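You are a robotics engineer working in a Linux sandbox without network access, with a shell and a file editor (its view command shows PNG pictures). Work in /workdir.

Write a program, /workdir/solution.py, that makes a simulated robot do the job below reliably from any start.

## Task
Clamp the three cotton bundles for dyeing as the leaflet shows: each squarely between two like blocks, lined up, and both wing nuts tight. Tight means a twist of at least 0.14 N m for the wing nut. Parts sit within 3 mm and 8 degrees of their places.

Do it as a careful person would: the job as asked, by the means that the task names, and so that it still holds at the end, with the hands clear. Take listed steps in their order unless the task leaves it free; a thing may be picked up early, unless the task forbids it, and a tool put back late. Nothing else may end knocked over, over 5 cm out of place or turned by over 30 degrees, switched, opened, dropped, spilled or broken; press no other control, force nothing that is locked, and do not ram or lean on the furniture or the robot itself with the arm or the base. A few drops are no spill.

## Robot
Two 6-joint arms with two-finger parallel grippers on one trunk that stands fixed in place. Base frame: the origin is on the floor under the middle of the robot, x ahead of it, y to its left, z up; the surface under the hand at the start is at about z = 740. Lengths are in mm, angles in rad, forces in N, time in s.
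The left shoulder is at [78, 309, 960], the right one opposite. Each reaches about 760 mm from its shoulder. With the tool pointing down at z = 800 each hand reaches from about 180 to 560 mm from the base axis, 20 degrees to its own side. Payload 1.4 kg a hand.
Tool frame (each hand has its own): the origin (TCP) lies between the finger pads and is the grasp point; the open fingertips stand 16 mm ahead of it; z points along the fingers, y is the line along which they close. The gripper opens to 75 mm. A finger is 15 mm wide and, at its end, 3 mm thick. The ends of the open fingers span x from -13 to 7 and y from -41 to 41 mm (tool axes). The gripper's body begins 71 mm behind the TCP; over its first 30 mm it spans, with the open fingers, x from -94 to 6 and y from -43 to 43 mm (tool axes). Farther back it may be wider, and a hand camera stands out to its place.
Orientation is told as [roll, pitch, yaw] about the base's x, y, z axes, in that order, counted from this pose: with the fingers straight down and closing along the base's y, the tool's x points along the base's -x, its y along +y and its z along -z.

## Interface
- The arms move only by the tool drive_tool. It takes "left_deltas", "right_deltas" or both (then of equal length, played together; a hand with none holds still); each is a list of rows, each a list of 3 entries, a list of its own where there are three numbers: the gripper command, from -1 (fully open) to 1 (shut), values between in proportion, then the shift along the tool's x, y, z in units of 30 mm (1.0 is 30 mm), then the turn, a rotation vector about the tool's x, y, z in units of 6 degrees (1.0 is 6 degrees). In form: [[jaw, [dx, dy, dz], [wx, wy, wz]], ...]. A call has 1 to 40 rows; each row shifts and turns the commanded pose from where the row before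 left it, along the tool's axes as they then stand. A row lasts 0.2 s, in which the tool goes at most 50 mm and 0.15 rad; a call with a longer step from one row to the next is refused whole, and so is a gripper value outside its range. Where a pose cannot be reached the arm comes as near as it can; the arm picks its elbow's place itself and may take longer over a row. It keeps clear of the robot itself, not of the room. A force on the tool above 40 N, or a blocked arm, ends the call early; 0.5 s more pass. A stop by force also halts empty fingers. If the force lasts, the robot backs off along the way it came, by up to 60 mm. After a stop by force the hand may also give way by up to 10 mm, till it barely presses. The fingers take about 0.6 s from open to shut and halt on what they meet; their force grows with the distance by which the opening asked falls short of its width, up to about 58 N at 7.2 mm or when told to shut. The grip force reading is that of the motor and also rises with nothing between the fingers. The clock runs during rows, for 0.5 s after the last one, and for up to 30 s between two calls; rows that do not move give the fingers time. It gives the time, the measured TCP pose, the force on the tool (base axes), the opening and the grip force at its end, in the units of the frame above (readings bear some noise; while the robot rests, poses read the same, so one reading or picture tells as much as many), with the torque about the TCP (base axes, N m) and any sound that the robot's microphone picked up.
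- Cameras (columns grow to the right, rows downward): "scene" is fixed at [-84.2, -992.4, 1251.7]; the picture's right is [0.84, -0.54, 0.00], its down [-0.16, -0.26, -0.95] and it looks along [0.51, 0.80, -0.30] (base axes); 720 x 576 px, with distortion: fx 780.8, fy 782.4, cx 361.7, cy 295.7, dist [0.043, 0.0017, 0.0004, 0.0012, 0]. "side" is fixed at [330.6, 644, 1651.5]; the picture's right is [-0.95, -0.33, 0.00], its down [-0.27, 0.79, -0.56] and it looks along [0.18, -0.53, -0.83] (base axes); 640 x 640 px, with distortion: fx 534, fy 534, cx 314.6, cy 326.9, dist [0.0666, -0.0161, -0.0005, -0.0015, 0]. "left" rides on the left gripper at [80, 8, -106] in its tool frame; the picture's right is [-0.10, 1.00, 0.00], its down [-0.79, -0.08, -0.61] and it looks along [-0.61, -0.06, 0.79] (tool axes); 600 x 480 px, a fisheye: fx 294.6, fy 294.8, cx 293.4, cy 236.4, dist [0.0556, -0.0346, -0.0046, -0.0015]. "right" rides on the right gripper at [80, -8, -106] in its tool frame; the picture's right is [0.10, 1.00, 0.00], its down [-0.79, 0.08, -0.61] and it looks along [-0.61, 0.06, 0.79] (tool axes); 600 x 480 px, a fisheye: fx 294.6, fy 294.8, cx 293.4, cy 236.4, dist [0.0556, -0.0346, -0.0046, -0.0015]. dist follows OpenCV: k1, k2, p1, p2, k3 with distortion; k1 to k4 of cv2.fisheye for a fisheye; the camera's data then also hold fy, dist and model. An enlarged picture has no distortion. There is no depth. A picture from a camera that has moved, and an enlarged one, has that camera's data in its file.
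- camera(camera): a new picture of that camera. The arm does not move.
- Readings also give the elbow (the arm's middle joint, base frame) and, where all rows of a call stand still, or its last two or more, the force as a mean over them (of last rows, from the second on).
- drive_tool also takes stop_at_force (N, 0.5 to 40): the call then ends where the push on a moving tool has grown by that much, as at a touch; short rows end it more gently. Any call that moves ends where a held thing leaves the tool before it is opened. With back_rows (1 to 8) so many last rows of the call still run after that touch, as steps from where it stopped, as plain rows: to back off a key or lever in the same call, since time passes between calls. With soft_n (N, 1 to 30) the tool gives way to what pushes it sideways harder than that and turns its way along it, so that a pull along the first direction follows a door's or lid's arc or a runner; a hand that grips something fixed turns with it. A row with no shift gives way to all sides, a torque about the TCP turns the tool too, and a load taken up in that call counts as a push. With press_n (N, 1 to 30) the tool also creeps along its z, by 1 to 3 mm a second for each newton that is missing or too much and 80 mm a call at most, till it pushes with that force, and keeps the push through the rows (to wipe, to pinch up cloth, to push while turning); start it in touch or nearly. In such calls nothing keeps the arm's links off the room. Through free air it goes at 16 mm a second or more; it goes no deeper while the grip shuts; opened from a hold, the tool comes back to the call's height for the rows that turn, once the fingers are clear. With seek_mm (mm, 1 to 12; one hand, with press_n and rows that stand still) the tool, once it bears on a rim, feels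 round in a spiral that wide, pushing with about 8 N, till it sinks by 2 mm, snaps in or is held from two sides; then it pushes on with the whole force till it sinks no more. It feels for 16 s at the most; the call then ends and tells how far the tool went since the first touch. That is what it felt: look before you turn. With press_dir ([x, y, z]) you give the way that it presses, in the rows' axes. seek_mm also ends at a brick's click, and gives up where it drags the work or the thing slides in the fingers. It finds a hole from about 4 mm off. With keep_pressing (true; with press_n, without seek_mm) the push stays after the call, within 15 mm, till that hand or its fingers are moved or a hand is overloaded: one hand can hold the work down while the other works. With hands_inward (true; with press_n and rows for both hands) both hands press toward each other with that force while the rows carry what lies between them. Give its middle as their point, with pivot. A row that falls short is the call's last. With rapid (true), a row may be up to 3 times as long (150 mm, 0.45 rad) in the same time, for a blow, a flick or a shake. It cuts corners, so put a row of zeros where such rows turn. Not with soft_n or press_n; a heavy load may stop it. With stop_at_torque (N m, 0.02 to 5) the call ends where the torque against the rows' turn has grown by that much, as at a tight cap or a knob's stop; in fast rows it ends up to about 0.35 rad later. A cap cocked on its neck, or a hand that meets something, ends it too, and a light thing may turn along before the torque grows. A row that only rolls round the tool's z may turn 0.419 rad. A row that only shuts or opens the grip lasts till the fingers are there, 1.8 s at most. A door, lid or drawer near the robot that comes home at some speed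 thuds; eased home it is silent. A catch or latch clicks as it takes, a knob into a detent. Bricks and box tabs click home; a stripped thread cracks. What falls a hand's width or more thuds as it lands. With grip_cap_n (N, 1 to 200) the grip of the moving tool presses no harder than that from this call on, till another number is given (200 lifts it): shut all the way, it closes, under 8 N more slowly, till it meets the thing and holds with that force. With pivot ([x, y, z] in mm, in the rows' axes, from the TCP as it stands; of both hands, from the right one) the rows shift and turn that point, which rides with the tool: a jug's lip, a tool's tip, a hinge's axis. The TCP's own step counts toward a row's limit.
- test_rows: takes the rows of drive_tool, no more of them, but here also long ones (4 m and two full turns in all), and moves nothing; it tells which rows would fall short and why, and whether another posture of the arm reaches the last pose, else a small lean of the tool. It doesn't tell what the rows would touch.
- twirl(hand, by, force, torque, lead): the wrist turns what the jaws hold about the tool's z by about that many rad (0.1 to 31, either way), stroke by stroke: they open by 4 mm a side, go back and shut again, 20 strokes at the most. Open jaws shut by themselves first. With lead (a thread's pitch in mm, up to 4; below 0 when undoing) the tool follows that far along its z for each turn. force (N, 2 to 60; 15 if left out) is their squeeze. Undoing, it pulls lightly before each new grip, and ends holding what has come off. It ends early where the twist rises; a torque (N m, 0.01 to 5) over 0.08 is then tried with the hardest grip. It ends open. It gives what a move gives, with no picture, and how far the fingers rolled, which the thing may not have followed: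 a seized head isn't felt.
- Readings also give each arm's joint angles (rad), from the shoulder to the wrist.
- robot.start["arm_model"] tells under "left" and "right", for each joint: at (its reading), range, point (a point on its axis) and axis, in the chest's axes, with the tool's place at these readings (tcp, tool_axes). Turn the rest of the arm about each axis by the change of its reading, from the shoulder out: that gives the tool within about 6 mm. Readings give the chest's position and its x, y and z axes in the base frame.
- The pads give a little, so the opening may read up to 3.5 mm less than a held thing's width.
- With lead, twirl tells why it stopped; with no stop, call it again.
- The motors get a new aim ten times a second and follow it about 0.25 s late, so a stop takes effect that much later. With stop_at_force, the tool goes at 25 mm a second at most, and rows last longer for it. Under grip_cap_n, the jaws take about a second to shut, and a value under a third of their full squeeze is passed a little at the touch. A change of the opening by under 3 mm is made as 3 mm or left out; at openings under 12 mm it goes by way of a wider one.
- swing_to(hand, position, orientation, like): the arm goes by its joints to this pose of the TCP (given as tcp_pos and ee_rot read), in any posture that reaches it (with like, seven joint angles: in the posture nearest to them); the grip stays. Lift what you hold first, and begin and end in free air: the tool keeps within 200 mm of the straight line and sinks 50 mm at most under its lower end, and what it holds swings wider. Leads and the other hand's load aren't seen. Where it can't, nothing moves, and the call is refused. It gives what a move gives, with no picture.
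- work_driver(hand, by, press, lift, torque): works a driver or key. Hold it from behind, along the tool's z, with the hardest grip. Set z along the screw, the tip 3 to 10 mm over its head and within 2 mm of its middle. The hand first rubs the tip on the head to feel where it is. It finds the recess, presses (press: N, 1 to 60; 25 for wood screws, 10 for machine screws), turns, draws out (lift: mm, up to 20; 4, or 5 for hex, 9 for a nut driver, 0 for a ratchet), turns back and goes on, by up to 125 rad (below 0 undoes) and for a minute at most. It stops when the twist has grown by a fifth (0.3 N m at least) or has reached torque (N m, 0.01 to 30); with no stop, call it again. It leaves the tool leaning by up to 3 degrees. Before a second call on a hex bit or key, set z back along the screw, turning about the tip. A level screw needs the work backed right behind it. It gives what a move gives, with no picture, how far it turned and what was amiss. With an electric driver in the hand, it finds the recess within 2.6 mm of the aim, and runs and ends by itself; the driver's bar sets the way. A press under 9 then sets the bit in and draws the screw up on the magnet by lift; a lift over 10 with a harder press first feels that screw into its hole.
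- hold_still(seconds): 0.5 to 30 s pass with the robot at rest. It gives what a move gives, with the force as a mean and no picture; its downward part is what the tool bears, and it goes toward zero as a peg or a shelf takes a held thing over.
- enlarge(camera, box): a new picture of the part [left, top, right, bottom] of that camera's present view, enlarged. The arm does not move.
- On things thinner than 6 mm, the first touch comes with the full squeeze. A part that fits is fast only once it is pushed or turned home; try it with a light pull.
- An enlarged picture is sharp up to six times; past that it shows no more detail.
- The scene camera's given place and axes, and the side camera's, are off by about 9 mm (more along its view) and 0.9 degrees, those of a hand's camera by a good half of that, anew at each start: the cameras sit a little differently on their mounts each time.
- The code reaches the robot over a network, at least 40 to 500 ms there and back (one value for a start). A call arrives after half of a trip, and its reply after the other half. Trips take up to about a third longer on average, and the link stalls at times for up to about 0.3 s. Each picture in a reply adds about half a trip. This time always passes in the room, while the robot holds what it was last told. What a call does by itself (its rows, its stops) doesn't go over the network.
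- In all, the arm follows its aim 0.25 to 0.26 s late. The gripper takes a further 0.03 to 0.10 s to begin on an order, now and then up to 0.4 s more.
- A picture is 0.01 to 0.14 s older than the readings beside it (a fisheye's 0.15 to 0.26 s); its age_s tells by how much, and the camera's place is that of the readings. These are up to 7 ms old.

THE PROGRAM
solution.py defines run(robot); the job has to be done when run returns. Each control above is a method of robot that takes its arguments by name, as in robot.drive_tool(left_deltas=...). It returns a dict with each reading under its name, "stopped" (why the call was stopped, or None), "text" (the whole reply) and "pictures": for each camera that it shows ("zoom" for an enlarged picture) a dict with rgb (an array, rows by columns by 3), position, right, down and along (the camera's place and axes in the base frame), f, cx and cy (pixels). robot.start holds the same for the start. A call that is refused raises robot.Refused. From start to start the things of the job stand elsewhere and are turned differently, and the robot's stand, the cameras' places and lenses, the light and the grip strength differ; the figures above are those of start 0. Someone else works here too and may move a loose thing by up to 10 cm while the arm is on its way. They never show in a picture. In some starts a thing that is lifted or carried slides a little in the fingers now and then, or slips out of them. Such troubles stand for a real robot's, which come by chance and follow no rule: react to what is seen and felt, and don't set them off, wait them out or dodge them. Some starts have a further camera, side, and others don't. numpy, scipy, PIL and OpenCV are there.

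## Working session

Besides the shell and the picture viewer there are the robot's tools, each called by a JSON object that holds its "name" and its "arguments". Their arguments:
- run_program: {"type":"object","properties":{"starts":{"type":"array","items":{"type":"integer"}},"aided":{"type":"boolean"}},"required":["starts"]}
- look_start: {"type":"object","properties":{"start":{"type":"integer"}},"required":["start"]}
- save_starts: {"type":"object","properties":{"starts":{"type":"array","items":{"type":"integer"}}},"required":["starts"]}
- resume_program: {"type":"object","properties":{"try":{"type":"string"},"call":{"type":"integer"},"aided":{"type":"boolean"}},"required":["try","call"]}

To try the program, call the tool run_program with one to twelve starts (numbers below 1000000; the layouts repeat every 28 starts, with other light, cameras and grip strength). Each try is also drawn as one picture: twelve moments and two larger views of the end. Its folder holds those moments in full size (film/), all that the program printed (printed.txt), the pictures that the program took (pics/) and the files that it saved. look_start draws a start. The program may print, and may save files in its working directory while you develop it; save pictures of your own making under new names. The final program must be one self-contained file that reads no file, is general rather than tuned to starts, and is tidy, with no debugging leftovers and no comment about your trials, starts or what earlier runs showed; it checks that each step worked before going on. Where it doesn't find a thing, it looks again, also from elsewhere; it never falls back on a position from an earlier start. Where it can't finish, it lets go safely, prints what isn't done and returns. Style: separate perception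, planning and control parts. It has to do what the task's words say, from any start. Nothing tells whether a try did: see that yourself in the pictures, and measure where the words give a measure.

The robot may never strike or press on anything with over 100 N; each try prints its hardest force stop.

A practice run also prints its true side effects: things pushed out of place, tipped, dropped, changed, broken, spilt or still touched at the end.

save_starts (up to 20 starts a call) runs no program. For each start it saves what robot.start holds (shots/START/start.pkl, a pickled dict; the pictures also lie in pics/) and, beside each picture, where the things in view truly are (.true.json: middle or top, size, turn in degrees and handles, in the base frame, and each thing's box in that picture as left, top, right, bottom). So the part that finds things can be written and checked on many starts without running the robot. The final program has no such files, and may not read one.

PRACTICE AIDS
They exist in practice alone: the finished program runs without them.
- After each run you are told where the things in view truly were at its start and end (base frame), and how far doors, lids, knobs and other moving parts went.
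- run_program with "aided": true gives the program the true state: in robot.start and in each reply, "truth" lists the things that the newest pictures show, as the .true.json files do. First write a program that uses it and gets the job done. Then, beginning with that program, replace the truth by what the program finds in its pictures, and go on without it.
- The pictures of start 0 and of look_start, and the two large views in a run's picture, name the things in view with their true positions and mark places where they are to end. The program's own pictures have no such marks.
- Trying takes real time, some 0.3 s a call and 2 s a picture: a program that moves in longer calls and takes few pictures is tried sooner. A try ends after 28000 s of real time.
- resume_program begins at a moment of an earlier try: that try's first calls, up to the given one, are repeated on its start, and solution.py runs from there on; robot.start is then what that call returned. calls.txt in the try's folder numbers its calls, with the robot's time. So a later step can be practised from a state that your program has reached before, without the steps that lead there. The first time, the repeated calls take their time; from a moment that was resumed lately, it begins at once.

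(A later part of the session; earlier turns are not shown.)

```bash
cd /workdir/dev; cat p0_geometry.py p1_shapes.py
```

```text
"""Clamp three cotton bundles between like resist blocks, as the dye clamp's leaflet shows.

The file has five parts: geometry, shapes of the parts, perception, planning and control,
and the job itself.  Lengths are in mm, angles in rad; a pose is a 4 x 4 matrix.
"""
import contextlib
import functools
import itertools
import math
from dataclasses import dataclass, field

import cv2
import numpy as np
from scipy.ndimage import gaussian_filter1d
from scipy.spatial import ConvexHull
from scipy.spatial.transform import Rotation

# ======================================================================================
# Geometry
# ======================================================================================

TABLE_Z = 740.0
DEG = math.pi / 180
FINGERS_DOWN = np.diag([-1.0, 1.0, -1.0])


def rotation(vector):
    return cv2.Rodrigues(np.asarray(vector, float))[0]


def rotation_vector(matrix):
    return Rotation.from_matrix(matrix).as_rotvec()


def pose(rot=None, position=(0, 0, 0)):
    out = np.eye(4)
    if rot is not None:
        out[:3, :3] = rot
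    out[:3, 3] = position
    return out


def shift(x=0.0, y=0.0, z=0.0):
    return pose(None, (x, y, z))


def turn(x=0.0, y=0.0, z=0.0):
    return pose(rotation((x, y, z)))


def level_pose(x, y, z, yaw):
    return pose(rotation((0, 0, yaw)), (x, y, z))


def tool_pose(position, yaw, pitch=0.0):
    """The tool heading along yaw, its fingers raised forward from straight down by pitch."""
    return pose(rotation((0, 0, yaw)) @ rotation((0, -pitch, 0)) @ FINGERS_DOWN, position)


def inverse(t):
    return pose(t[:3, :3].T, -t[:3, :3].T @ t[:3, 3])


def apply(t, points):
    return np.asarray(points, float) @ t[:3, :3].T + t[:3, 3]


def twist_pose(twist):
    return pose(rotation(twist[3:]), twist[:3])


def twist_between(a, b):
    """The shift and turn, in a's axes, that lead from pose a to pose b."""
    step = inverse(a) @ b
    return np.r_[step[:3, 3], rotation_vector(step[:3, :3])]


def adjoint(t):
    """The matrix that takes a twist in the axes of pose t to the axes in which t is given."""
    out = np.zeros((6, 6))
    out[:3, :3] = out[3:, 3:] = t[:3, :3]
    out[:3, 3:] = np.cross(t[:3, 3], t[:3, :3].T).T
    return out


def blend(a, b, share):
    return a @ twist_pose(twist_between(a, b) * share)


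def yaw_of(t):
    return math.atan2(t[1, 0], t[0, 0])


def tilt_of(t):
    return math.acos(min(1.0, abs(t[2, 2])))


def wrap(angle, period=2 * math.pi):
    return (angle + period / 2) % period - period / 2


def heading(yaw):
    return np.array([math.cos(yaw), math.sin(yaw), 0.0])


def length(vector):
    return float(np.linalg.norm(vector))


def nearest(points, others):
    return float(np.linalg.norm(points[:, None] - others, axis=2).min())


def unit(vectors):
    return vectors / (np.linalg.norm(vectors, axis=-1, keepdims=True) + 1e-12)



# ======================================================================================
# Shapes
# ======================================================================================

class Solid:
    """A convex body with sample points along its edges; a bevel takes so much off the sharp ones."""

    def __init__(self, vertices, spacing=2.5, bevel=0.0):
        self.vertices = np.asarray(vertices, float)
        hull = ConvexHull(self.vertices)
        self.planes = np.unique(hull.equations.round(5), axis=0)
        points, tangents, normals = [], [], []
        for face, (corners, neighbours) in enumerate(zip(hull.simplices, hull.neighbors)):
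            for k, other in enumerate(neighbours):
                pair = hull.equations[[face, other], :3]
                if other < face or pair[0] @ pair[1] > 0.99999:
                    continue
                a, b = self.vertices[np.delete(corners, k)]
                count = max(1, round(length(b - a) / spacing))
                points += [a + (b - a) * (i + 0.5) / count for i in range(count)]
                tangents += [unit(b - a)] * count
                normals += [pair] * count
        self.points, self.tangents, self.normals = map(np.array, (points, tangents, normals))
        self.sharp = (self.normals[:, 0] * self.normals[:, 1]).sum(1) < 0.75
        self.points -= bevel * unit(self.normals.sum(1)) * self.sharp[:, None]

    def keep_edges(self, kept):
        self.points, self.tangents, self.normals, self.sharp = (
            rows[kept] for rows in (self.points, self.tangents, self.normals, self.sharp))

    def distance(self, points):
        """About how far the points lie outside; negative inside."""
        return (points @ self.planes[:, :3].T + self.planes[:, 3]).max(-1)

    def hides(self, eye, points, margin):
        """Which of the lines of sight from the eye to the points pass through the body."""
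        at_eye = self.planes[:, :3] @ eye + self.planes[:, 3] - margin
        slope = (points - eye) @ self.planes[:, :3].T
        cross = -at_eye / np.where(np.abs(slope) < 1e-9, 1e-9, slope)
        enter = np.where(slope < 0, cross, 0).max(1)
        leave = np.where(slope >= 0, cross, 1).min(1)
        return enter < np.minimum(leave, 1)


def polygon(corners, radius, centre=(0, 0), phase=0.0):
    angles = phase + np.arange(corners) * 2 * math.pi / corners
    return np.c_[np.cos(angles), np.sin(angles)] * radius + centre


def circle(radius, centre=(0, 0), corners=32):
    return polygon(corners, radius * (1 + 4 / corners ** 2), centre)


def rectangle(x, y, centre=(0, 0)):
    return np.array([(x, y), (-x, y), (-x, -y), (x, -y)]) / 2 + centre


def triangle(side, centre=(0, 0)):
    return polygon(3, side / math.sqrt(3), centre, math.pi / 2)


def loft(lower, bottom, upper, top, spacing=2.5, bevel=0.0):
    return Solid([(*corner, bottom) for corner in lower] + [(*corner, top) for corner in upper], spacing, bevel)


def prism(outline, bottom, top, spacing=2.5, bevel=0.0):
    return loft(outline, bottom, outline, top, spacing, bevel)


def rim(outline, z, spacing=2.5):
    """Rows of point and tangent along the rim of a recess in an upper face."""
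    solid = prism(outline, z - 5, z, spacing)
    return np.c_[solid.points, solid.tangents][solid.points[:, 2] > z - 1e-6]


@dataclass(eq=False)
class Shape:
    """A kind of thing.  A part's origin is the middle of its underside."""
    name: str
    solids: list
    symmetry: float = 2 * math.pi        # the least turn about z that leaves it alike
    rims: list = field(default_factory=list)
    rods: list = field(default_factory=list)        # upright steel: x, y, bottom, top, radius
    coloured: int = 1                    # so many of the solids have the thing's own colour
    outline_only: bool = False           # the edges between its own faces cannot be made out

    def __post_init__(self):
        self.bodies = self.solids + [prism(circle(r, (x, y), 8), bottom, top) for x, y, bottom, top, r in self.rods]
        self.corners = np.vstack([body.vertices for body in self.bodies])
        self.points = np.vstack([body.points for body in self.bodies])
        self.height = float(self.corners[:, 2].max())
        self.radius = float(np.linalg.norm(self.corners[:, :2], axis=1).max())

    def edges(self, eye):
        """Rows for the edges seen from the eye: point, tangent, way out of the outline, rod's radius."""
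        rows = [np.c_[points, np.zeros((len(points), 4))] for points in self.rims]
        for index, solid in enumerate(self.solids):
            facing = np.einsum('nk,nfk->nf', unit(eye - solid.points), solid.normals)
            outline = (facing > 0).sum(1) == 1
            outward = solid.normals.sum(1) * outline[:, None] * (index < self.coloured)
            seen = outline | (solid.sharp & (facing.min(1) > 0.08) & (not self.outline_only))
            rows.append(np.c_[solid.points, solid.tangents, outward, np.zeros(len(seen))][seen])
        rows = np.vstack(rows)
        if len(self.bodies) > 1:
            rows = rows[~self.hides(eye, rows[:, :3])]
        rods = [(x, y, z, 0, 0, 1, 0, 0, 0, r) for x, y, bottom, top, r in self.rods
                for z in np.arange(bottom + 5, top - 3, 2.0)]
        return np.vstack([rows, np.reshape(rods, (-1, 10))])

    def likenesses(self):
        """Turns about z that leave the shape alike; eighteen for a round one."""
        step = max(self.symmetry, math.pi / 9)
        return [turn(z=k * step) for k in range(round(2 * math.pi / step))]

    def turned_like(self, place, wanted):
        """The shape at this place, under the pose that is turned most nearly like the wanted one."""
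        angle = yaw_of(inverse(place) @ wanted)
        return place @ turn(z=angle - wrap(angle, self.symmetry))

    def hides(self, eye, points, margin=-0.2):
        return np.any([body.hides(eye, points, margin) for body in self.bodies], axis=0)

    def distance(self, points):
        return np.min([body.distance(points) for body in self.bodies], axis=0)


BOARD_TOP, POCKET_FLOOR, STUD_TOP = 16.0, 12.0, 87.5
STUDS = (-130.0, 130.0)
POCKETS = {'round': (-76.0, 0.0), 'square': (0.0, 0.0), 'triangle': (76.0, -4.0)}
WING = [(4.8, 1.15), (12.55, 4.8), (18.0, 11.6), (18.0, 14.6), (14.95, 19.35), (10.05, 18.6), (4.8, 7.85)]
BAR_TOP, HUB_TOP, THREAD_PITCH = 76.0, 10.0, 1.0


def stud_end(x):
    """What stands out of the bar."""
    shank = prism(circle(2.85, (x, 0), 20), BAR_TOP, STUD_TOP - 1.8, 1.2)
    shank.keep_edges(np.abs(shank.tangents[:, 2]) > 0.5)
    tip = loft(circle(2.85, (x, 0), 20), STUD_TOP - 1.8, circle(1.95, (x, 0), 20), STUD_TOP)
    tip.keep_edges(tip.points[:, 2] > STUD_TOP - 1.5)
    return [shank, tip]


BASE = Shape(
    'base',
    [prism(rectangle(300, 72), 1, BOARD_TOP, 4)] + stud_end(STUDS[0]) + stud_end(STUDS[1]),
    rims=[rim(circle(19.6, POCKETS['round']), BOARD_TOP),
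          rim(rectangle(34.4, 34.4, POCKETS['square']), BOARD_TOP, 3),
          rim(triangle(45.6, POCKETS['triangle']), BOARD_TOP, 3)],
    rods=[(x, 0, BOARD_TOP, BAR_TOP, 2.9) for x in STUDS])
BLOCKS = [Shape('round', [prism(circle(18.85, corners=48), 0, 16, bevel=0.3)], DEG),
          Shape('square', [prism(rectangle(33.6, 33.6), 0, 16, bevel=0.4)], math.pi / 2),
          Shape('triangle', [prism(triangle(43.3), 0, 16, bevel=0.5)], 2 * math.pi / 3)]
BUNDLE = Shape('bundle', [prism(rectangle(52, 52), 0, 20, bevel=0.5)], math.pi / 2, outline_only=True)
BAR = Shape('bar', [prism(rectangle(300, 40), 0, 12, 3, bevel=0.45)], math.pi,
            [rim(circle(3.7, (x, 0), 20), 12) for x in STUDS])
NUT = Shape(
    'nut',
    [loft(circle(9.5), 1.4, circle(8.85), 2.05, 1.8), loft(circle(6.4, corners=24), 2.1, circle(5.88, corners=24), HUB_TOP, 1.6)]
    + [Solid([(side * x, y, z) for x, z in WING for y in (-1.55, 1.55)], 1.6) for side in (-1, 1)],
    math.pi, [rim(circle(3.32), HUB_TOP)], coloured=0)

# Cuts through a finger in the tool's frame: z, back x, front x, thickness.
FINGER = [(16.0, -6.5, 6.5, 2.5), (-12.8, -31.8, 7.8, 6.3), (-51.0, -65.0, 9.0, 21.3)]
FINGER_ROOT = [(-12.8, -38.0, 7.8, 6.3), (-42.0, -96.0, 9.0, 20.0), (-70.0, -96.0, 9.0, 26.0)]
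WIDEST_OPENING = 75
PALM = Shape('palm', [prism(rectangle(107, 130, (-42.5, 0)), -102, -58, 12)])
WRIST_AND_CAMERA = [prism(rectangle(90, 80, (-44, 0)), -200, -102, 20), prism(rectangle(30, 46, (86, 0)), -127, -94, 10)]


def finger_solids(opening, cuts, spacing):
    return [Solid([(x, side * (opening / 2 + y), z) for z, back, front, thickness in pair
                   for x in (back, front) for y in (0, thickness)], spacing)
            for side in (-1, 1) for pair in zip(cuts, cuts[1:])]


@functools.lru_cache(maxsize=None)
def finger_shape(opening):
    """Both fingers as the hand's camera sees them, in the tool's frame."""
    solids = finger_solids(opening, FINGER, 2.5)
    for solid in solids:
        solid.keep_edges(np.abs(solid.points[:, 2] - FINGER[1][0]) > 0.1)
    return Shape('finger', solids, coloured=len(solids), outline_only=True)


@functools.lru_cache(maxsize=None)
def gripper_shape(opening):
    """The room that the whole hand takes, in the tool's frame."""
    fingers = finger_solids(opening, FINGER[:2], 7) + finger_solids(opening, FINGER_ROOT, 14)
    return Shape('gripper', fingers + PALM.solids + WRIST_AND_CAMERA)
```

```bash
cd /workdir/dev; cat p2_vision.py
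```

```text
# ======================================================================================
# Perception: fitting shapes to pictures
# ======================================================================================

def ramp(value, low, high):
    return np.clip((value - low) / (high - low), 0, 1)


def colour_share(rgb, name):
    """How much each pixel looks like the named kind of part, or like the table (0 to 1)."""
    r, g, b = np.moveaxis(rgb, -1, 0)
    top = rgb.max(-1) + 8
    if name == 'table':
        return ramp((np.minimum(g, b) - r) / top, 0.08, 0.20) * ramp((b - g) / top, 0.36, 0.24)
    if name == 'round':
        return ramp((r - g) / top, 0.15, 0.45) * ramp((g - b) / (np.abs(r - b) + 8), 0.22, 0.12)
    if name == 'square':
        return ramp((np.minimum(r, g) - b) / top, 0.28, 0.42) * ramp((r - g) / top, 0.32, 0.22)
    if name == 'triangle':
        return ramp((b - np.maximum(r, g)) / top, 0.16, 0.34)
    if name == 'bundle':
        return ramp((top - 8 - rgb.min(-1)) / top, 0.22, 0.10) * ramp(top, 70, 110)
    if name == 'bar':
        return ramp((r - g) / top, 0.03, 0.18) * ramp((g - b) / (np.abs(r - b) + 4), 0.03, 0.13)
    if name == 'finger':
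        return ramp(top, 75, 45)
    if name == 'base':
        return ramp((r - g) / top, -0.14, -0.04) * ramp(top, 50, 80)
    return 1 - colour_share(rgb, 'table')


def sample(image, uv):
    uv = np.ascontiguousarray(uv, np.float32)
    return cv2.remap(image, uv[..., 0], uv[..., 1], cv2.INTER_LINEAR, borderMode=cv2.BORDER_REPLICATE)


class View:
    """A picture with its lens.  Whatever stands in `screens` hides the things behind it."""

    def __init__(self, picture):
        self.rgb = np.asarray(picture['rgb'], np.float32)
        self.focal = np.array([picture['f'], picture.get('fy', picture['f'])])
        self.centre = np.array([picture['cx'], picture['cy']])
        self.fisheye = picture['dist'] if picture.get('model') == 'fisheye' else None
        self.size = np.array(self.rgb.shape[1::-1])
        axes = np.column_stack([picture['right'], picture['down'], picture['along']])
        self.pose = pose(Rotation.from_matrix(axes).as_matrix(), picture['position'])
        self.screens = []                # (shape, pose in the camera's frame, margin)
        self.depth_error = 0.0           # of a distance told from a thing's size, as a share of it
        self._shares = {}

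    def _fisheye_radius(self, angle):
        return angle * np.polyval([*self.fisheye[::-1], 1.0], angle * angle)

    def pixels(self, points):
        """Pixels of points given in the camera's frame."""
        if self.fisheye is None:
            return points[..., :2] / np.maximum(points[..., 2:], 1e-3) * self.focal + self.centre
        radius = np.hypot(points[..., 0], points[..., 1]) + 1e-9
        angle = np.minimum(np.arctan2(radius, points[..., 2]), 1.25)
        return points[..., :2] * (self._fisheye_radius(angle) / radius)[..., None] * self.focal + self.centre

    def rays(self, uv):
        flat = (np.asarray(uv, float) - self.centre) / self.focal
        if self.fisheye is None:
            return unit(np.concatenate([flat, np.ones_like(flat[..., :1])], -1))
        angles = np.linspace(0, 1.25, 200)
        angle = np.interp(np.linalg.norm(flat, axis=-1), self._fisheye_radius(angles), angles)
        return np.concatenate([unit(flat) * np.sin(angle)[..., None], np.cos(angle)[..., None]], -1)

    def on_level(self, uv, z):
        """Where in the room the pixels' lines of sight come down to the height z."""
        rays = self.rays(uv) @ self.pose[:3, :3].T
        return self.pose[:3, 3] + rays * ((z - self.pose[2, 3]) / np.minimum(rays[..., 2:], -1e-3))

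    def scale(self, point):
        """Pixels to a millimetre at a point in the camera's frame."""
        return self.focal[0] / length(point)

    def shows(self, points, border=4):
        """Which of the points in the camera's frame lie in the picture and are not hidden."""
        uv = self.pixels(points)
        seen = ((uv >= border) & (uv < self.size - border)).all(1) & (unit(points)[:, 2] > 0.5)
        for shape, place, margin in self.screens:
            back = inverse(place)
            seen &= ~shape.hides(back[:3, 3], apply(back, points), margin)
        return seen

    def share(self, name):
        if name not in self._shares:
            self._shares[name] = colour_share(cv2.GaussianBlur(self.rgb, (0, 0), 0.8), name)
        return self._shares[name]


@dataclass
class Edges:
    """The edge points of a shape that a view shows; normals point outward on the outline."""
    points: np.ndarray
    uv: np.ndarray
    normals: np.ndarray
    outline: np.ndarray
    half_widths: np.ndarray              # in pixels, where a point is the middle of a rod
    shown: float                         # their share of all the edges that face the camera


def project_edges(view, shape, place):
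    rows = shape.edges(inverse(place)[:3, 3])
    seen = view.shows(apply(place, rows[:, :3]))
    points, tangents, outward, radii = np.split(rows[seen], (3, 6, 9), axis=1)
    in_camera = apply(place, points)
    uv = view.pixels(in_camera)
    along = unit(view.pixels(apply(place, points + 0.1 * tangents)) - uv)
    normals = along[:, ::-1] * (1, -1)
    side = ((view.pixels(apply(place, points + 0.1 * outward)) - uv) * normals).sum(1)
    normals[side < 0] *= -1
    sideways = unit(np.cross(in_camera, tangents @ place[:3, :3].T))
    half_widths = np.abs(((view.pixels(in_camera + radii * sideways) - uv) * normals).sum(1))
    return Edges(points, uv, normals, outward.any(1), half_widths, float(seen.mean()))


def colour_slope(view, uv, normals, offsets):
    """The colour along each normal at evenly spaced offsets, and its rate of change."""
    line = uv[:, None] + normals[:, None] * offsets[:, None]
    along = (normals[:, ::-1] * (1, -1))[:, None]
    profile = sum(sample(view.rgb, line + k * along) for k in (-1.2, 0, 1.2)) / 3
    step = offsets[1] - offsets[0]
    return profile, gaussian_filter1d(profile, 0.8 / step, axis=1, order=1) / step


def edge_strength(view, uv, normals, offsets):
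    profile, slope = colour_slope(view, uv, normals, offsets)
    return np.linalg.norm(slope, axis=2) * np.sqrt(150 / (profile.max(2) + 25))


def rod_strength(view, uv, normals, half_widths, offsets):
    """How well a grey strip of the given width on a coloured ground fits at each offset."""
    def colour_at(across):
        line = uv[:, None] + normals[:, None] * (offsets + across[:, None])[..., None]
        along = (normals[:, ::-1] * (1, -1))[:, None]
        rgb = sum(sample(view.rgb, line + k * along) for k in (-1.5, 0, 1.5)) / 3
        return (rgb - rgb.mean(2, keepdims=True)) / (rgb.mean(2, keepdims=True) + 60)

    gap = 0.8 + 0.15 * half_widths
    steps = []
    for side in (-1, 1):
        inner, outer = (np.linalg.norm(colour_at(side * (0.93 * half_widths + k * gap)), axis=2) for k in (-1, 1))
        steps.append(np.maximum(outer - inner, 0))
    return gaussian_filter1d(150 * np.sqrt(steps[0] * steps[1]), 1.5, axis=1)


def find_edges(view, shape, edges, reach):
    """The offset along its normal to the picture's edge for each edge point, and its weight."""
    offsets = np.arange(-reach - 2, reach + 2.01, 0.5)
    strength = edge_strength(view, edges.uv, edges.normals, offsets)
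    rods = edges.half_widths > 0
    if rods.any():
        strength[rods] = rod_strength(view, edges.uv[rods], edges.normals[rods], edges.half_widths[rods], offsets)
    peaks = (strength >= np.roll(strength, 1, 1)) & (strength > np.roll(strength, -1, 1))
    peaks &= np.abs(offsets) <= reach
    merit = np.minimum(strength, 12 + 0.25 * strength) * peaks
    if edges.outline.any():
        line = edges.uv[:, None] + edges.normals[:, None] * offsets[:, None]
        inner, outer = (sample(view.share(shape.name), line + k * edges.normals[:, None]) for k in (-2.5, 2.5))
        merit *= np.where(edges.outline[:, None], 0.3 + np.clip(inner - outer, -0.25, 0.7), 1)
    best = np.argmax(merit * np.exp(-(offsets / reach) ** 2), axis=1).clip(1, len(offsets) - 2)
    rows = np.arange(len(best))
    a, b, c = (strength[rows, best + k] for k in (-1, 0, 1))
    fine = np.clip(0.5 * (a - c) / np.minimum(a - 2 * b + c, -1e-6), -1, 1)
    return offsets[best] + 0.5 * fine, ramp(merit[rows, best], 1.5, 8)


@dataclass
class Fit:
    """A shape's pose in a camera's frame, and what the picture says of a small twist from there."""
    place: np.ndarray
    support: float                       # the share of its edge points that lie on an edge
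    shown: float
    information: np.ndarray
    pull: np.ndarray                     # the information times the twist that the picture asks for

    def blur(self, covariance):
        """Allow for a further error of the fit."""
        damping = np.linalg.inv(np.eye(6) + self.information @ covariance)
        self.information, self.pull = damping @ self.information, damping @ self.pull


def edge_jacobian(view, edges, place):
    """The edge points' pixels, and how they move with a twist and with a swelling of the outline."""
    uv = view.pixels(apply(place, edges.points))
    slopes = np.stack([((view.pixels(apply(place, edges.points + 0.05 * axis)) - uv) * edges.normals).sum(1)
                       for axis in np.eye(3)], 1) / 0.05
    return uv, np.c_[slopes, np.cross(edges.points, slopes), edges.outline]


def shared_error(view, edges, place, grain):
    """The covariance of the error that blur and glare give to a fit, however many points it has."""
    middle = edges.points.mean(0)
    sight = middle - inverse(place)[:3, 3]
    angle = 2.5 * grain / np.ptp(edges.uv, axis=0).max()
    covariance = np.diag([(0.7 * grain / view.scale(sight)) ** 2] * 3 + [angle ** 2] * 3)
    covariance[:3, :3] += np.outer(sight, sight) * (angle ** 2 + view.depth_error ** 2)
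    return adjoint(shift(*middle)) @ covariance @ adjoint(shift(*middle)).T


def refine(view, shape, place, anchor, doubt, reach):
    """Fit the shape's edges to the picture's; `doubt` is the covariance about `anchor`, in its axes."""
    prior = np.linalg.inv(doubt)
    for reach in [*np.geomspace(reach, 2.5, 2 + int(2.5 * math.log(reach / 2.5))), 2.0]:
        edges = project_edges(view, shape, place)
        if len(edges.uv) < 12:
            return Fit(place, 0.0, edges.shown, np.zeros((6, 6)), np.zeros(6))
        grain = 0.3 + 0.08 * view.scale(apply(place, edges.points).mean(0))
        offsets, weights = find_edges(view, shape, edges, reach)
        targets = edges.uv + offsets[:, None] * edges.normals
        swelling = 0.0
        for scale in (0.6 * reach, 0.35 * reach, 0.3 * reach):
            uv, jacobian = edge_jacobian(view, edges, place)
            misses = ((targets - uv) * edges.normals).sum(1)
            trust = weights / (1 + ((misses - swelling * edges.outline) / max(scale, grain)) ** 2)
            weighted = jacobian * trust[:, None] / (4 * grain ** 2)
            full, pull = weighted.T @ jacobian, weighted.T @ misses
            stiffness = full[6, 6] + 1 / grain ** 2
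            information = full[:6, :6] - np.outer(full[6, :6], full[6, :6]) / stiffness
            reduced = pull[:6] - full[6, :6] * pull[6] / stiffness
            step = np.linalg.solve(information + prior, reduced + prior @ twist_between(place, anchor))
            swelling = (pull[6] - full[6, :6] @ step) / stiffness
            place = place @ twist_pose(step)
    close = np.exp(-((misses - swelling * edges.outline) / (0.5 + 2 * grain)) ** 2)
    fit = Fit(place, float(np.mean(weights * close)), edges.shown, information, reduced - information @ step)
    fit.blur(shared_error(view, edges, place, grain))
    return fit


def slide_to_match(view, shape, place, reach):
    """Slide the shape across the picture by up to `reach` pixels; gives the best score and pose."""
    edges = project_edges(view, shape, place)
    if len(edges.uv) < 12:
        return -1.0, place
    some = np.flatnonzero(edges.half_widths == 0)[::max(1, len(edges.uv) // 110)]
    uv, normals, outline = edges.uv[some], edges.normals[some], edges.outline[some]
    step = max(1.0, reach / 20)
    grid = np.arange(-reach, reach + 0.01, step)
    slides = np.stack(np.meshgrid(grid, grid), -1).reshape(-1, 2)
    at = uv[:, None] + slides
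    gap = (1.0 + step) * normals[:, None]
    across = np.linalg.norm(sample(view.rgb, at + gap) - sample(view.rgb, at - gap), axis=2)
    gap = gap[..., ::-1] * (1, -1)
    along = np.linalg.norm(sample(view.rgb, at + gap) - sample(view.rgb, at - gap), axis=2)
    score = ramp(across - along, 4, 40).mean(0)
    if outline.any():
        at, gap = at[outline], (2.0 + step) * normals[outline, None]
        share = view.share(shape.name)
        score += (sample(share, at - gap) - sample(share, at + gap)).mean(0)
    score *= 1 - 0.1 * (slides ** 2).sum(1) / reach ** 2
    best = int(np.argmax(score))
    middle = uv.mean(0)
    before, after = view.rays([middle, middle + slides[best]])
    distance = length(apply(place, edges.points).mean(0))
    return float(score[best]), shift(*(after - before) * distance) @ place


def match(view, shape, expected, doubt):
    """The best fit of the shape about its expected pose in the camera's frame."""
    scale = view.scale(expected[:3, 3])
    slide = np.clip(3.5 * scale * math.sqrt(np.linalg.eigvalsh(doubt[:3, :3])[-1]), 5, 130)
    yaw_range = min(2.5 * math.sqrt(doubt[5, 5]), shape.symmetry / 2)
    count = int(yaw_range / max(5 / (scale * shape.radius), 0.05 if shape.radius > 60 else 0.2) + 0.5)
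    slid = [slide_to_match(view, shape, expected @ turn(z=yaw), slide)
            for yaw in np.linspace(-yaw_range, yaw_range, 2 * count + 3)[1:-1]]
    turning = math.sqrt(np.trace(doubt[3:5, 3:5]) + min(doubt[5, 5], 0.05 ** 2))
    reach = np.clip(scale * shape.radius * 2 * turning + slide / 15, 4, 20)
    fits = [refine(view, shape, place, expected, 4 * doubt, reach)
            for _, place in sorted(slid, key=lambda s: -s[0])[:3]]
    return max(fits, key=lambda fit: fit.support)


def colour_match(view, shape, place):
    """How far the shape's upper face, or else all that lies inside its outline, has the shape's colour."""
    points = shape.solids[0].points
    middle, matches = points.mean(0), []
    for inside in (points[points[:, 2] > points[:, 2].max() - 0.1] * (0.8, 0.8, 1), middle + 0.8 * (points - middle)):
        inside = apply(place, inside)
        inside = inside[view.shows(inside)]
        if shape.coloured and len(inside):
            matches.append(float(sample(view.share(shape.name), view.pixels(inside)[None]).mean()))
    return max(matches, default=1.0)


def patches(view, shape):
    """Poses in the room for the patches that have the shape's colour and size and lie on the table."""
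    mask = (view.share(shape.name) > 0.5).astype(np.uint8)
    if shape is NUT:
        mask = cv2.morphologyEx(mask, cv2.MORPH_CLOSE, np.ones((3, 3)))
    else:
        mask = cv2.morphologyEx(mask, cv2.MORPH_OPEN, np.ones((7, 7) if shape is BASE else (3, 3)))
    long, short = np.sort(np.ptp(shape.corners[:, :2], axis=0))[::-1]
    least = 0.4 if shape is NUT else 0.75
    count, labels, stats, _ = cv2.connectedComponentsWithStats(mask)
    for label in np.flatnonzero(stats[1:, cv2.CC_STAT_AREA] >= 25) + 1:
        patch = (labels == label).astype(np.uint8)
        around = cv2.dilate(patch, np.ones((11, 11))) > cv2.dilate(patch, np.ones((5, 5)))
        ground = view.on_level(np.argwhere(patch)[:, ::-1], TABLE_Z + 12)
        middle, sides, angle = cv2.minAreaRect(ground[:, :2].astype(np.float32))
        if (view.share('table')[around].mean() > 0.45
                and least * long < max(sides) < 1.2 * long + 35 and least * short < min(sides) < 1.2 * short + 35):
            yield level_pose(*middle, TABLE_Z, angle * DEG + (math.pi / 2 if sides[1] > sides[0] else 0))
```

```bash
cd /workdir/dev; cat p3_arm.py p6_control.py
```

```text
# ======================================================================================
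# Perception: one estimate of the arms' errors and the parts' places
# ======================================================================================

UNKNOWNS = 132


class Estimate:
    """A Kalman filter over everything that the pictures tell about."""

    def __init__(self):
        self.covariance = np.zeros((UNKNOWNS, UNKNOWNS))
        self.unknowns = []

    def doubt(self, uncertain):
        return uncertain.slope @ self.covariance @ uncertain.slope.T + np.diag(np.square([0.1] * 3 + [0.001] * 3))

    def weigh(self, uncertain, fit):
        """The correction of all unknowns that a fit of this pose asks for, its gain, and its surprise."""
        doubt = self.doubt(uncertain)
        axes = np.kron(np.eye(2), uncertain.value[:3, :3].T @ fit.place[:3, :3])
        information = axes @ fit.information @ axes.T
        damping = np.linalg.inv(np.eye(6) + information @ doubt)
        force = damping @ (information @ twist_between(uncertain.value, fit.place) + axes @ fit.pull)
        spread = self.covariance @ uncertain.slope.T
        return spread @ force, spread @ damping @ information @ spread.T, math.sqrt(abs(force @ doubt @ force))

    def absorb(self, uncertain, fit):
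        correction, gain, _ = self.weigh(uncertain, fit)
        self.covariance -= (gain + gain.T) / 2
        for unknown in self.unknowns:
            unknown.correct(correction[unknown.rows])


class Uncertain:
    """A pose, and how a small twist of it depends on the estimate's unknowns."""

    def __init__(self, value, rows=slice(0, 0), slope=0.0):
        self.value = value
        self.slope = np.zeros((6, UNKNOWNS))
        self.slope[:, rows] = slope

    def __matmul__(self, other):
        return Uncertain(self.value @ other.value, slice(None), adjoint(inverse(other.value)) @ self.slope + other.slope)

    def inverse(self):
        return Uncertain(inverse(self.value), slice(None), -adjoint(self.value) @ self.slope)


class Unknown:
    """A pose or a list of numbers in the estimate; a spread is a list of standard deviations."""

    def __init__(self, estimate, value, spread):
        first = estimate.unknowns[-1].rows.stop if estimate.unknowns else 0
        self.rows = slice(first, first + len(spread))
        self.covariance = estimate.covariance
        self.value = value
        self.loosen(spread)
        estimate.unknowns.append(self)

    def loosen(self, spread, kept=1.0):
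        self.covariance[self.rows] *= kept
        self.covariance[:, self.rows] *= kept
        self.covariance[self.rows, self.rows] += np.diag(np.square(spread))

    def reset(self, value, spread):
        self.value = value
        self.loosen(spread, kept=0.0)

    def correct(self, step):
        self.value = self.value + step if self.value.ndim == 1 else self.value @ twist_pose(step)

    def uncertain(self):
        return Uncertain(self.value, self.rows, np.eye(6))


def spread(sideways, up, tilt, yaw):
    """Standard deviations of a twist, from millimetres and degrees."""
    return np.array([sideways, sideways, up, tilt * DEG, tilt * DEG, yaw * DEG])


SHOULDER_OUT, UPPER_ARM, FOREARM, WRIST_LINK = 20.0, 264.0, 252.2, 74.0
WRIST_IN_TOOL = np.array([-44.0, 0.0, -166.3])
JOINT_RANGES = np.array([(-1.6, 1.6), (-1.2, 1.9), (0.36, 2.65), (-1.1, 1.70), (-1.35, 1.35), (-1.98, 1.98)])
HAND_OUTPOSTS = [(80, 0, -106), (0, 25, -85), (0, -25, -85), (-70, 25, -85), (-70, -25, -85)]
PLATFORM_CORNER = (196, 450, 862)
ARM_ERRORS = np.r_[np.array([0.6, 1.0, 1.0, 4.0, 4.0, 6.0, 1.0, 1.0, 1.0, 0.25, 0.7, 0.25]) * DEG, 20, 20, 20]
DRIFT = spread(1.4, 1.0, 0.3, 0.25)


class Arm:
    """An arm's readings, and how its true pose differs from them.

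    The joints are: azimuth, upper arm from upright, bend of elbow, bend of wrist, lean, roll.
    The errors are an offset for each, six terms of sag and a shift of the whole arm; what they
    leave out is the drift, which holds only near the pose at which it was seen.
    """

    def __init__(self, name, estimate, reply):
        self.name = name
        self.side = 1 if name == 'left' else -1
        self.root = np.array([60.0, 300.0 * self.side, 960.0])
        self.errors = Unknown(estimate, np.zeros(len(ARM_ERRORS)), ARM_ERRORS)
        self.drift = Unknown(estimate, np.eye(4), DRIFT)
        self.mount = Unknown(estimate, np.eye(4), spread(4, 6, 0.5, 0.5))
        self.calibrated = False
        self.read = None
        self.note(reply)
        self.fisheye = View(reply['pictures'][name])
        self.lens = inverse(self.read) @ self.fisheye.pose
        usual = tool_pose(self.point(0.0, 420, 820), 0.0, 0.15)
        position_is_about_right = Fit(usual, 1.0, 1.0, np.diag([1 / 5 ** 2] * 3 + [0] * 3), np.zeros(6))
        estimate.absorb(self.uncertain(usual), position_is_about_right)

    def note(self, reply):
        turned = Rotation.from_euler('xyz', reply[self.name + '_ee_rot']).as_matrix()
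        read = pose(turned @ FINGERS_DOWN, reply[self.name + '_tcp_pos'])
        self.opening = reply[self.name + '_grip_width']
        if self.read is not None:
            step = twist_between(self.read, read)
            kept = math.exp(-(length(step[:3]) + 150 * length(step[3:])) / 150)
            self.drift.value = blend(np.eye(4), self.drift.value, kept)
            self.drift.loosen(DRIFT * math.sqrt(1 - kept ** 2), kept)
        self.read = read

    def point(self, azimuth, radius, z):
        return np.r_[(self.root + radius * heading(azimuth))[:2], z]

    def polar(self, point):
        x, y = point[:2] - self.root[:2]
        return math.atan2(y, x), math.hypot(x, y)

    def joints(self, tool):
        """The joint angles for a pose; beyond the arm's length, those of the stretched arm."""
        x, y, z = apply(tool, WRIST_IN_TOOL) - self.root
        azimuth = math.atan2(y, x)
        local = rotation((0, 0, -azimuth)) @ tool[:3, :3]
        lean = math.asin(max(-1.0, min(1.0, local[1, 2])))
        slope = math.atan2(local[0, 2], local[2, 2]) % (2 * math.pi)
        roll = math.atan2(-local[1, 0], local[1, 1])
        out = math.hypot(x, y) - SHOULDER_OUT - WRIST_LINK * math.sin(slope)
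        up = z - WRIST_LINK * math.cos(slope)
        cosine = (out * out + up * up - UPPER_ARM ** 2 - FOREARM ** 2) / (2 * UPPER_ARM * FOREARM)
        elbow = math.acos(max(-1.0, min(1.0, cosine)))
        upper = math.atan2(out, up) - math.atan2(FOREARM * math.sin(elbow), UPPER_ARM + FOREARM * math.cos(elbow))
        return np.array([azimuth, upper, elbow, slope - upper - elbow, lean, roll])

    def forward(self, joints):
        azimuth, upper, elbow, wrist, lean, roll = joints
        slopes = np.cumsum([upper, elbow, wrist])
        links = np.array([UPPER_ARM, FOREARM, WRIST_LINK])
        centre = self.point(azimuth, SHOULDER_OUT + links @ np.sin(slopes), self.root[2] + links @ np.cos(slopes))
        turned = Rotation.from_euler('ZYX', (azimuth, slopes[2], -lean)).as_matrix() @ rotation((0, 0, -roll))
        return pose(turned, centre - turned @ WRIST_IN_TOOL)

    def skeleton(self, tool):
        """Points along the middle of the arm, from the shoulder to the palm and out to the camera."""
        azimuth, upper, elbow = self.joints(tool)[:3]
        knots = [self.point(azimuth, SHOULDER_OUT, self.root[2])]
        for link, slope in ((UPPER_ARM, upper), (FOREARM, upper + elbow)):
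            knots.append(knots[-1] + link * (math.sin(slope) * heading(azimuth) + (0, 0, math.cos(slope))))
        knots += list(apply(tool, [WRIST_IN_TOOL, (-44, 0, -80), (60, 0, -106)]))
        return np.vstack([np.linspace(a, b, 5) for a, b in zip(knots, knots[1:])])

    def true_pose(self, read, errors=None):
        errors = self.errors.value if errors is None else errors
        joints = self.joints(read)
        upper, forearm, hand = np.cumsum(joints[1:4])
        sag = errors[6:12] * np.sin([upper, forearm, hand, joints[5] + math.pi / 2, joints[4], joints[5]])
        bent = joints + errors[:6] + (0, sag[0], sag[1], sag[2] + sag[3], sag[4] + sag[5], 0)
        return shift(*errors[12:]) @ self.forward(bent) @ inverse(self.forward(joints)) @ read

    def reading_for(self, tool, rounds=3):
        """What the arm must read for the tool to truly stand at this pose."""
        read = tool
        for _ in range(rounds):
            read = read @ inverse(self.true_pose(read) @ self.drift.value) @ tool
        return read

    def slack(self, tool):
        """How far the joints stay inside their ranges at this pose; below zero it is out of reach."""
        joints = self.joints(self.reading_for(tool, rounds=1))
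        return float(np.minimum(joints - JOINT_RANGES[:, 0], JOINT_RANGES[:, 1] - joints).min())

    def meets_body(self, tool):
        """Whether the camera or the hand would come too near the robot's platform or the arm's own foot."""
        outposts = apply(self.reading_for(tool, rounds=1), HAND_OUTPOSTS)
        return bool((np.abs(outposts) < PLATFORM_CORNER).all(1).any()) or self.polar(outposts[0])[1] < 105

    @property
    def pose(self):
        return self.true_pose(self.read) @ self.drift.value

    def uncertain(self, read=None):
        read = self.read if read is None else read
        tool = self.true_pose(read)
        slope = [twist_between(tool, self.true_pose(read, self.errors.value + 1e-4 * step)) / 1e-4
                 for step in np.eye(len(ARM_ERRORS))]
        return Uncertain(tool, self.errors.rows, np.transpose(slope)) @ self.drift.uncertain()

    def camera_in_tool(self):
        return Uncertain(self.lens) @ self.mount.uncertain()


ON_TABLE = spread(1000, 0.3, 0.3, 60)
NUDGED = spread(2.5, 0.3, 0.3, 4)
IN_FINGERS = spread(2.5, 2.0, 3, 3)
BAR_IN_FINGERS = np.array([2.5, 0.2, 2.0, 0.3 * DEG, 3 * DEG, 0.15 * DEG])


class Part:
    """A thing of the job.  Its holder is None for the table, else the base or an arm."""

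    def __init__(self, shape, estimate):
        self.shape = shape
        self.local = Unknown(estimate, np.eye(4), ON_TABLE)
        self.holder = None
        self.found = False

    def put(self, holder, place, doubt):
        """From now on the part moves with this holder; `place` is its pose in the room."""
        self.holder = holder
        self.local.reset(place if holder is None else inverse(holder.pose) @ place,
                         np.r_[doubt[:5], min(doubt[5], self.shape.symmetry / 4)])

    def play(self):
        """How the part may shift on its holder."""
        if self.holder is None:
            return NUDGED
        return BAR_IN_FINGERS if self.shape is BAR else IN_FINGERS

    @property
    def pose(self):
        return self.local.value if self.holder is None else self.holder.pose @ self.local.value

    @property
    def position(self):
        return self.pose[:3, 3]

    def uncertain(self):
        return self.local.uncertain() if self.holder is None else self.holder.uncertain() @ self.local.uncertain()


# ======================================================================================
# Control
# ======================================================================================

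FAST, SLOW, CREEP = 36.0, 12.0, 4.0      # millimetres in a row
ROW_TURN = 0.13
MOST_ROWS = 40


class Trouble(Exception):
    """A step went wrong, and has to be planned anew."""


def steps_between(start, end, speed):
    """The poses along a straight move, one for each row."""
    twist = twist_between(start, end)
    count = max(1, math.ceil(max(length(twist[:3]) / speed, length(twist[3:]) / ROW_TURN)))
    return [start @ twist_pose(twist * (k + 1) / count) for k in range(count)]


class Hand:
    """Moves an arm's tool to true poses, and works its gripper."""

    def __init__(self, robot, planner, arm):
        self.robot, self.planner, self.arm = robot, planner, arm
        self.jaw = -1.0
        self.reply = robot.start

    def _send(self, twists, **options):
        rows = [[self.jaw, (twist[:3] / 30).tolist(), (twist[3:] / (6 * DEG)).tolist()] for twist in twists]
        self.reply = self.robot.drive_tool(**{self.arm.name + '_deltas': rows}, **options)
        self.arm.note(self.reply)

    def _wait(self, rows, **options):
        self._send(np.zeros((rows, 6)), **options)

    def drive(self, *legs, speed=FAST, rest=2, **options):
        """Go along each leg, a list of poses, with a pause between one leg and the next."""
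        reads = [self.arm.read]
        for leg in legs:
            for tool in leg:
                reads += steps_between(reads[-1], self.arm.reading_for(tool), speed)
            reads.append(reads[-1])
        reads += reads[-1:] * (rest - 1)
        for first in range(0, len(reads) - 1, MOST_ROWS):
            batch = reads[first:first + MOST_ROWS + 1]
            self._send(map(twist_between, batch, batch[1:]), **options)
            if self.reply['stopped']:
                raise Trouble(self.reply['stopped'])
            if length((self.arm.read - batch[-1])[:3, 3]) > 18:
                raise Trouble('the arm did not get there')

    def _run_up(self, goal):
        """A pose from which the joints come to the goal always the same way, which takes up their play."""
        sideways = heading(self.arm.polar(goal[:3, 3])[0] + math.pi / 2)
        return pose(rotation((0, 0, 1 * DEG)) @ goal[:3, :3], goal[:3, 3] + 4 * sideways + (0, 0, 6))

    def travel(self, goal):
        """Go to a pose in free air, over the top of whatever stands between."""
        goal = self.planner.within_reach(self.arm, goal)
        run_up = self._run_up(goal)
        step = twist_between(self.arm.pose, goal)
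        near = length((goal - self.arm.pose)[:2, 3]) < 12 and length(step[3:]) < 0.2
        route = [] if near else self.planner.route(self.arm, run_up)
        self.drive(*[leg for leg in (route[:1], route[1:], [run_up], [goal]) if leg])

    def rise(self, height, speed=SLOW):
        self.drive([self.planner.within_reach(self.arm, shift(z=height) @ self.arm.pose)], speed=speed)

    def stir(self, tool, width):
        """Circle ever wider about a pose, so that a hole which rests on a stud finds it."""
        self.drive([shift(*(1 + (width - 1) * share) * heading(6 * math.pi * share)) @ tool
                    for share in np.linspace(0, 1, 34)] + [tool], speed=SLOW)

    def drag(self, tools):
        """Go along the poses while pressing down lightly, make up for the arm's lag, and lift off."""
        def pressing():
            return {'press_n': 5, 'press_dir': (-self.arm.pose[2, :3]).tolist()}

        self.drive([shift(z=3) @ tools[0]], speed=SLOW, rest=1)
        self._wait(6, **pressing())
        for leg in (tools, tools[-1:]):
            sunk = shift(z=(self.arm.pose - leg[0])[2, 3])
            with contextlib.suppress(Trouble):
                self.drive([sunk @ tool for tool in leg], speed=2 * CREEP, **pressing())
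        reached = self.arm.pose
        with contextlib.suppress(Trouble):
            self.rise(LOOK_HEIGHT)
        return reached

    def screw(self, axis, angle, advance):
        """Turn clockwise about the upright line through a point, and sink by `advance` meanwhile.

        Gives the angle turned, and the torque against it.  A sharp rise of the torque ends the turn.
        """
        start, shares = self.arm.pose, np.linspace(0, 1, 1 + math.ceil(abs(angle) / 0.12))[1:]
        guard = {'stop_at_torque': 0.15} if angle > 0.5 else {}
        with contextlib.suppress(Trouble):
            self.drive([level_pose(*axis - (0, 0, share * advance), -share * angle) @ shift(*-axis) @ start
                        for share in shares], rest=3, **guard)
        turned = wrap(tool_yaw(start) - tool_yaw(self.arm.pose) - angle / 2) + angle / 2
        return turned, self.reply[self.arm.name + '_wrist_torque'][2]

    def set_opening(self, opening):
        """The fingers go to this opening during the next move."""
        self.jaw = 1 - 2 * opening / WIDEST_OPENING

    def open(self, opening):
        self.set_opening(opening)
        self._wait(3)

    def close(self, force):
        """Shut the fingers with this force; gives the width of what they hold."""
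        self.jaw = 1.0
        self._wait(6, grip_cap_n=force)
        return self.arm.opening

    def parked(self):
        azimuth, radius = self.arm.polar(self.arm.pose[:3, 3])
        return azimuth * self.arm.side > 0 and self.arm.pose[2, 3] > TABLE_Z + 150

    def park(self):
        azimuth = 25 * DEG * self.arm.side
        self.travel(tool_pose(self.arm.point(azimuth, 280, 940), azimuth, PITCHES[0]))
```

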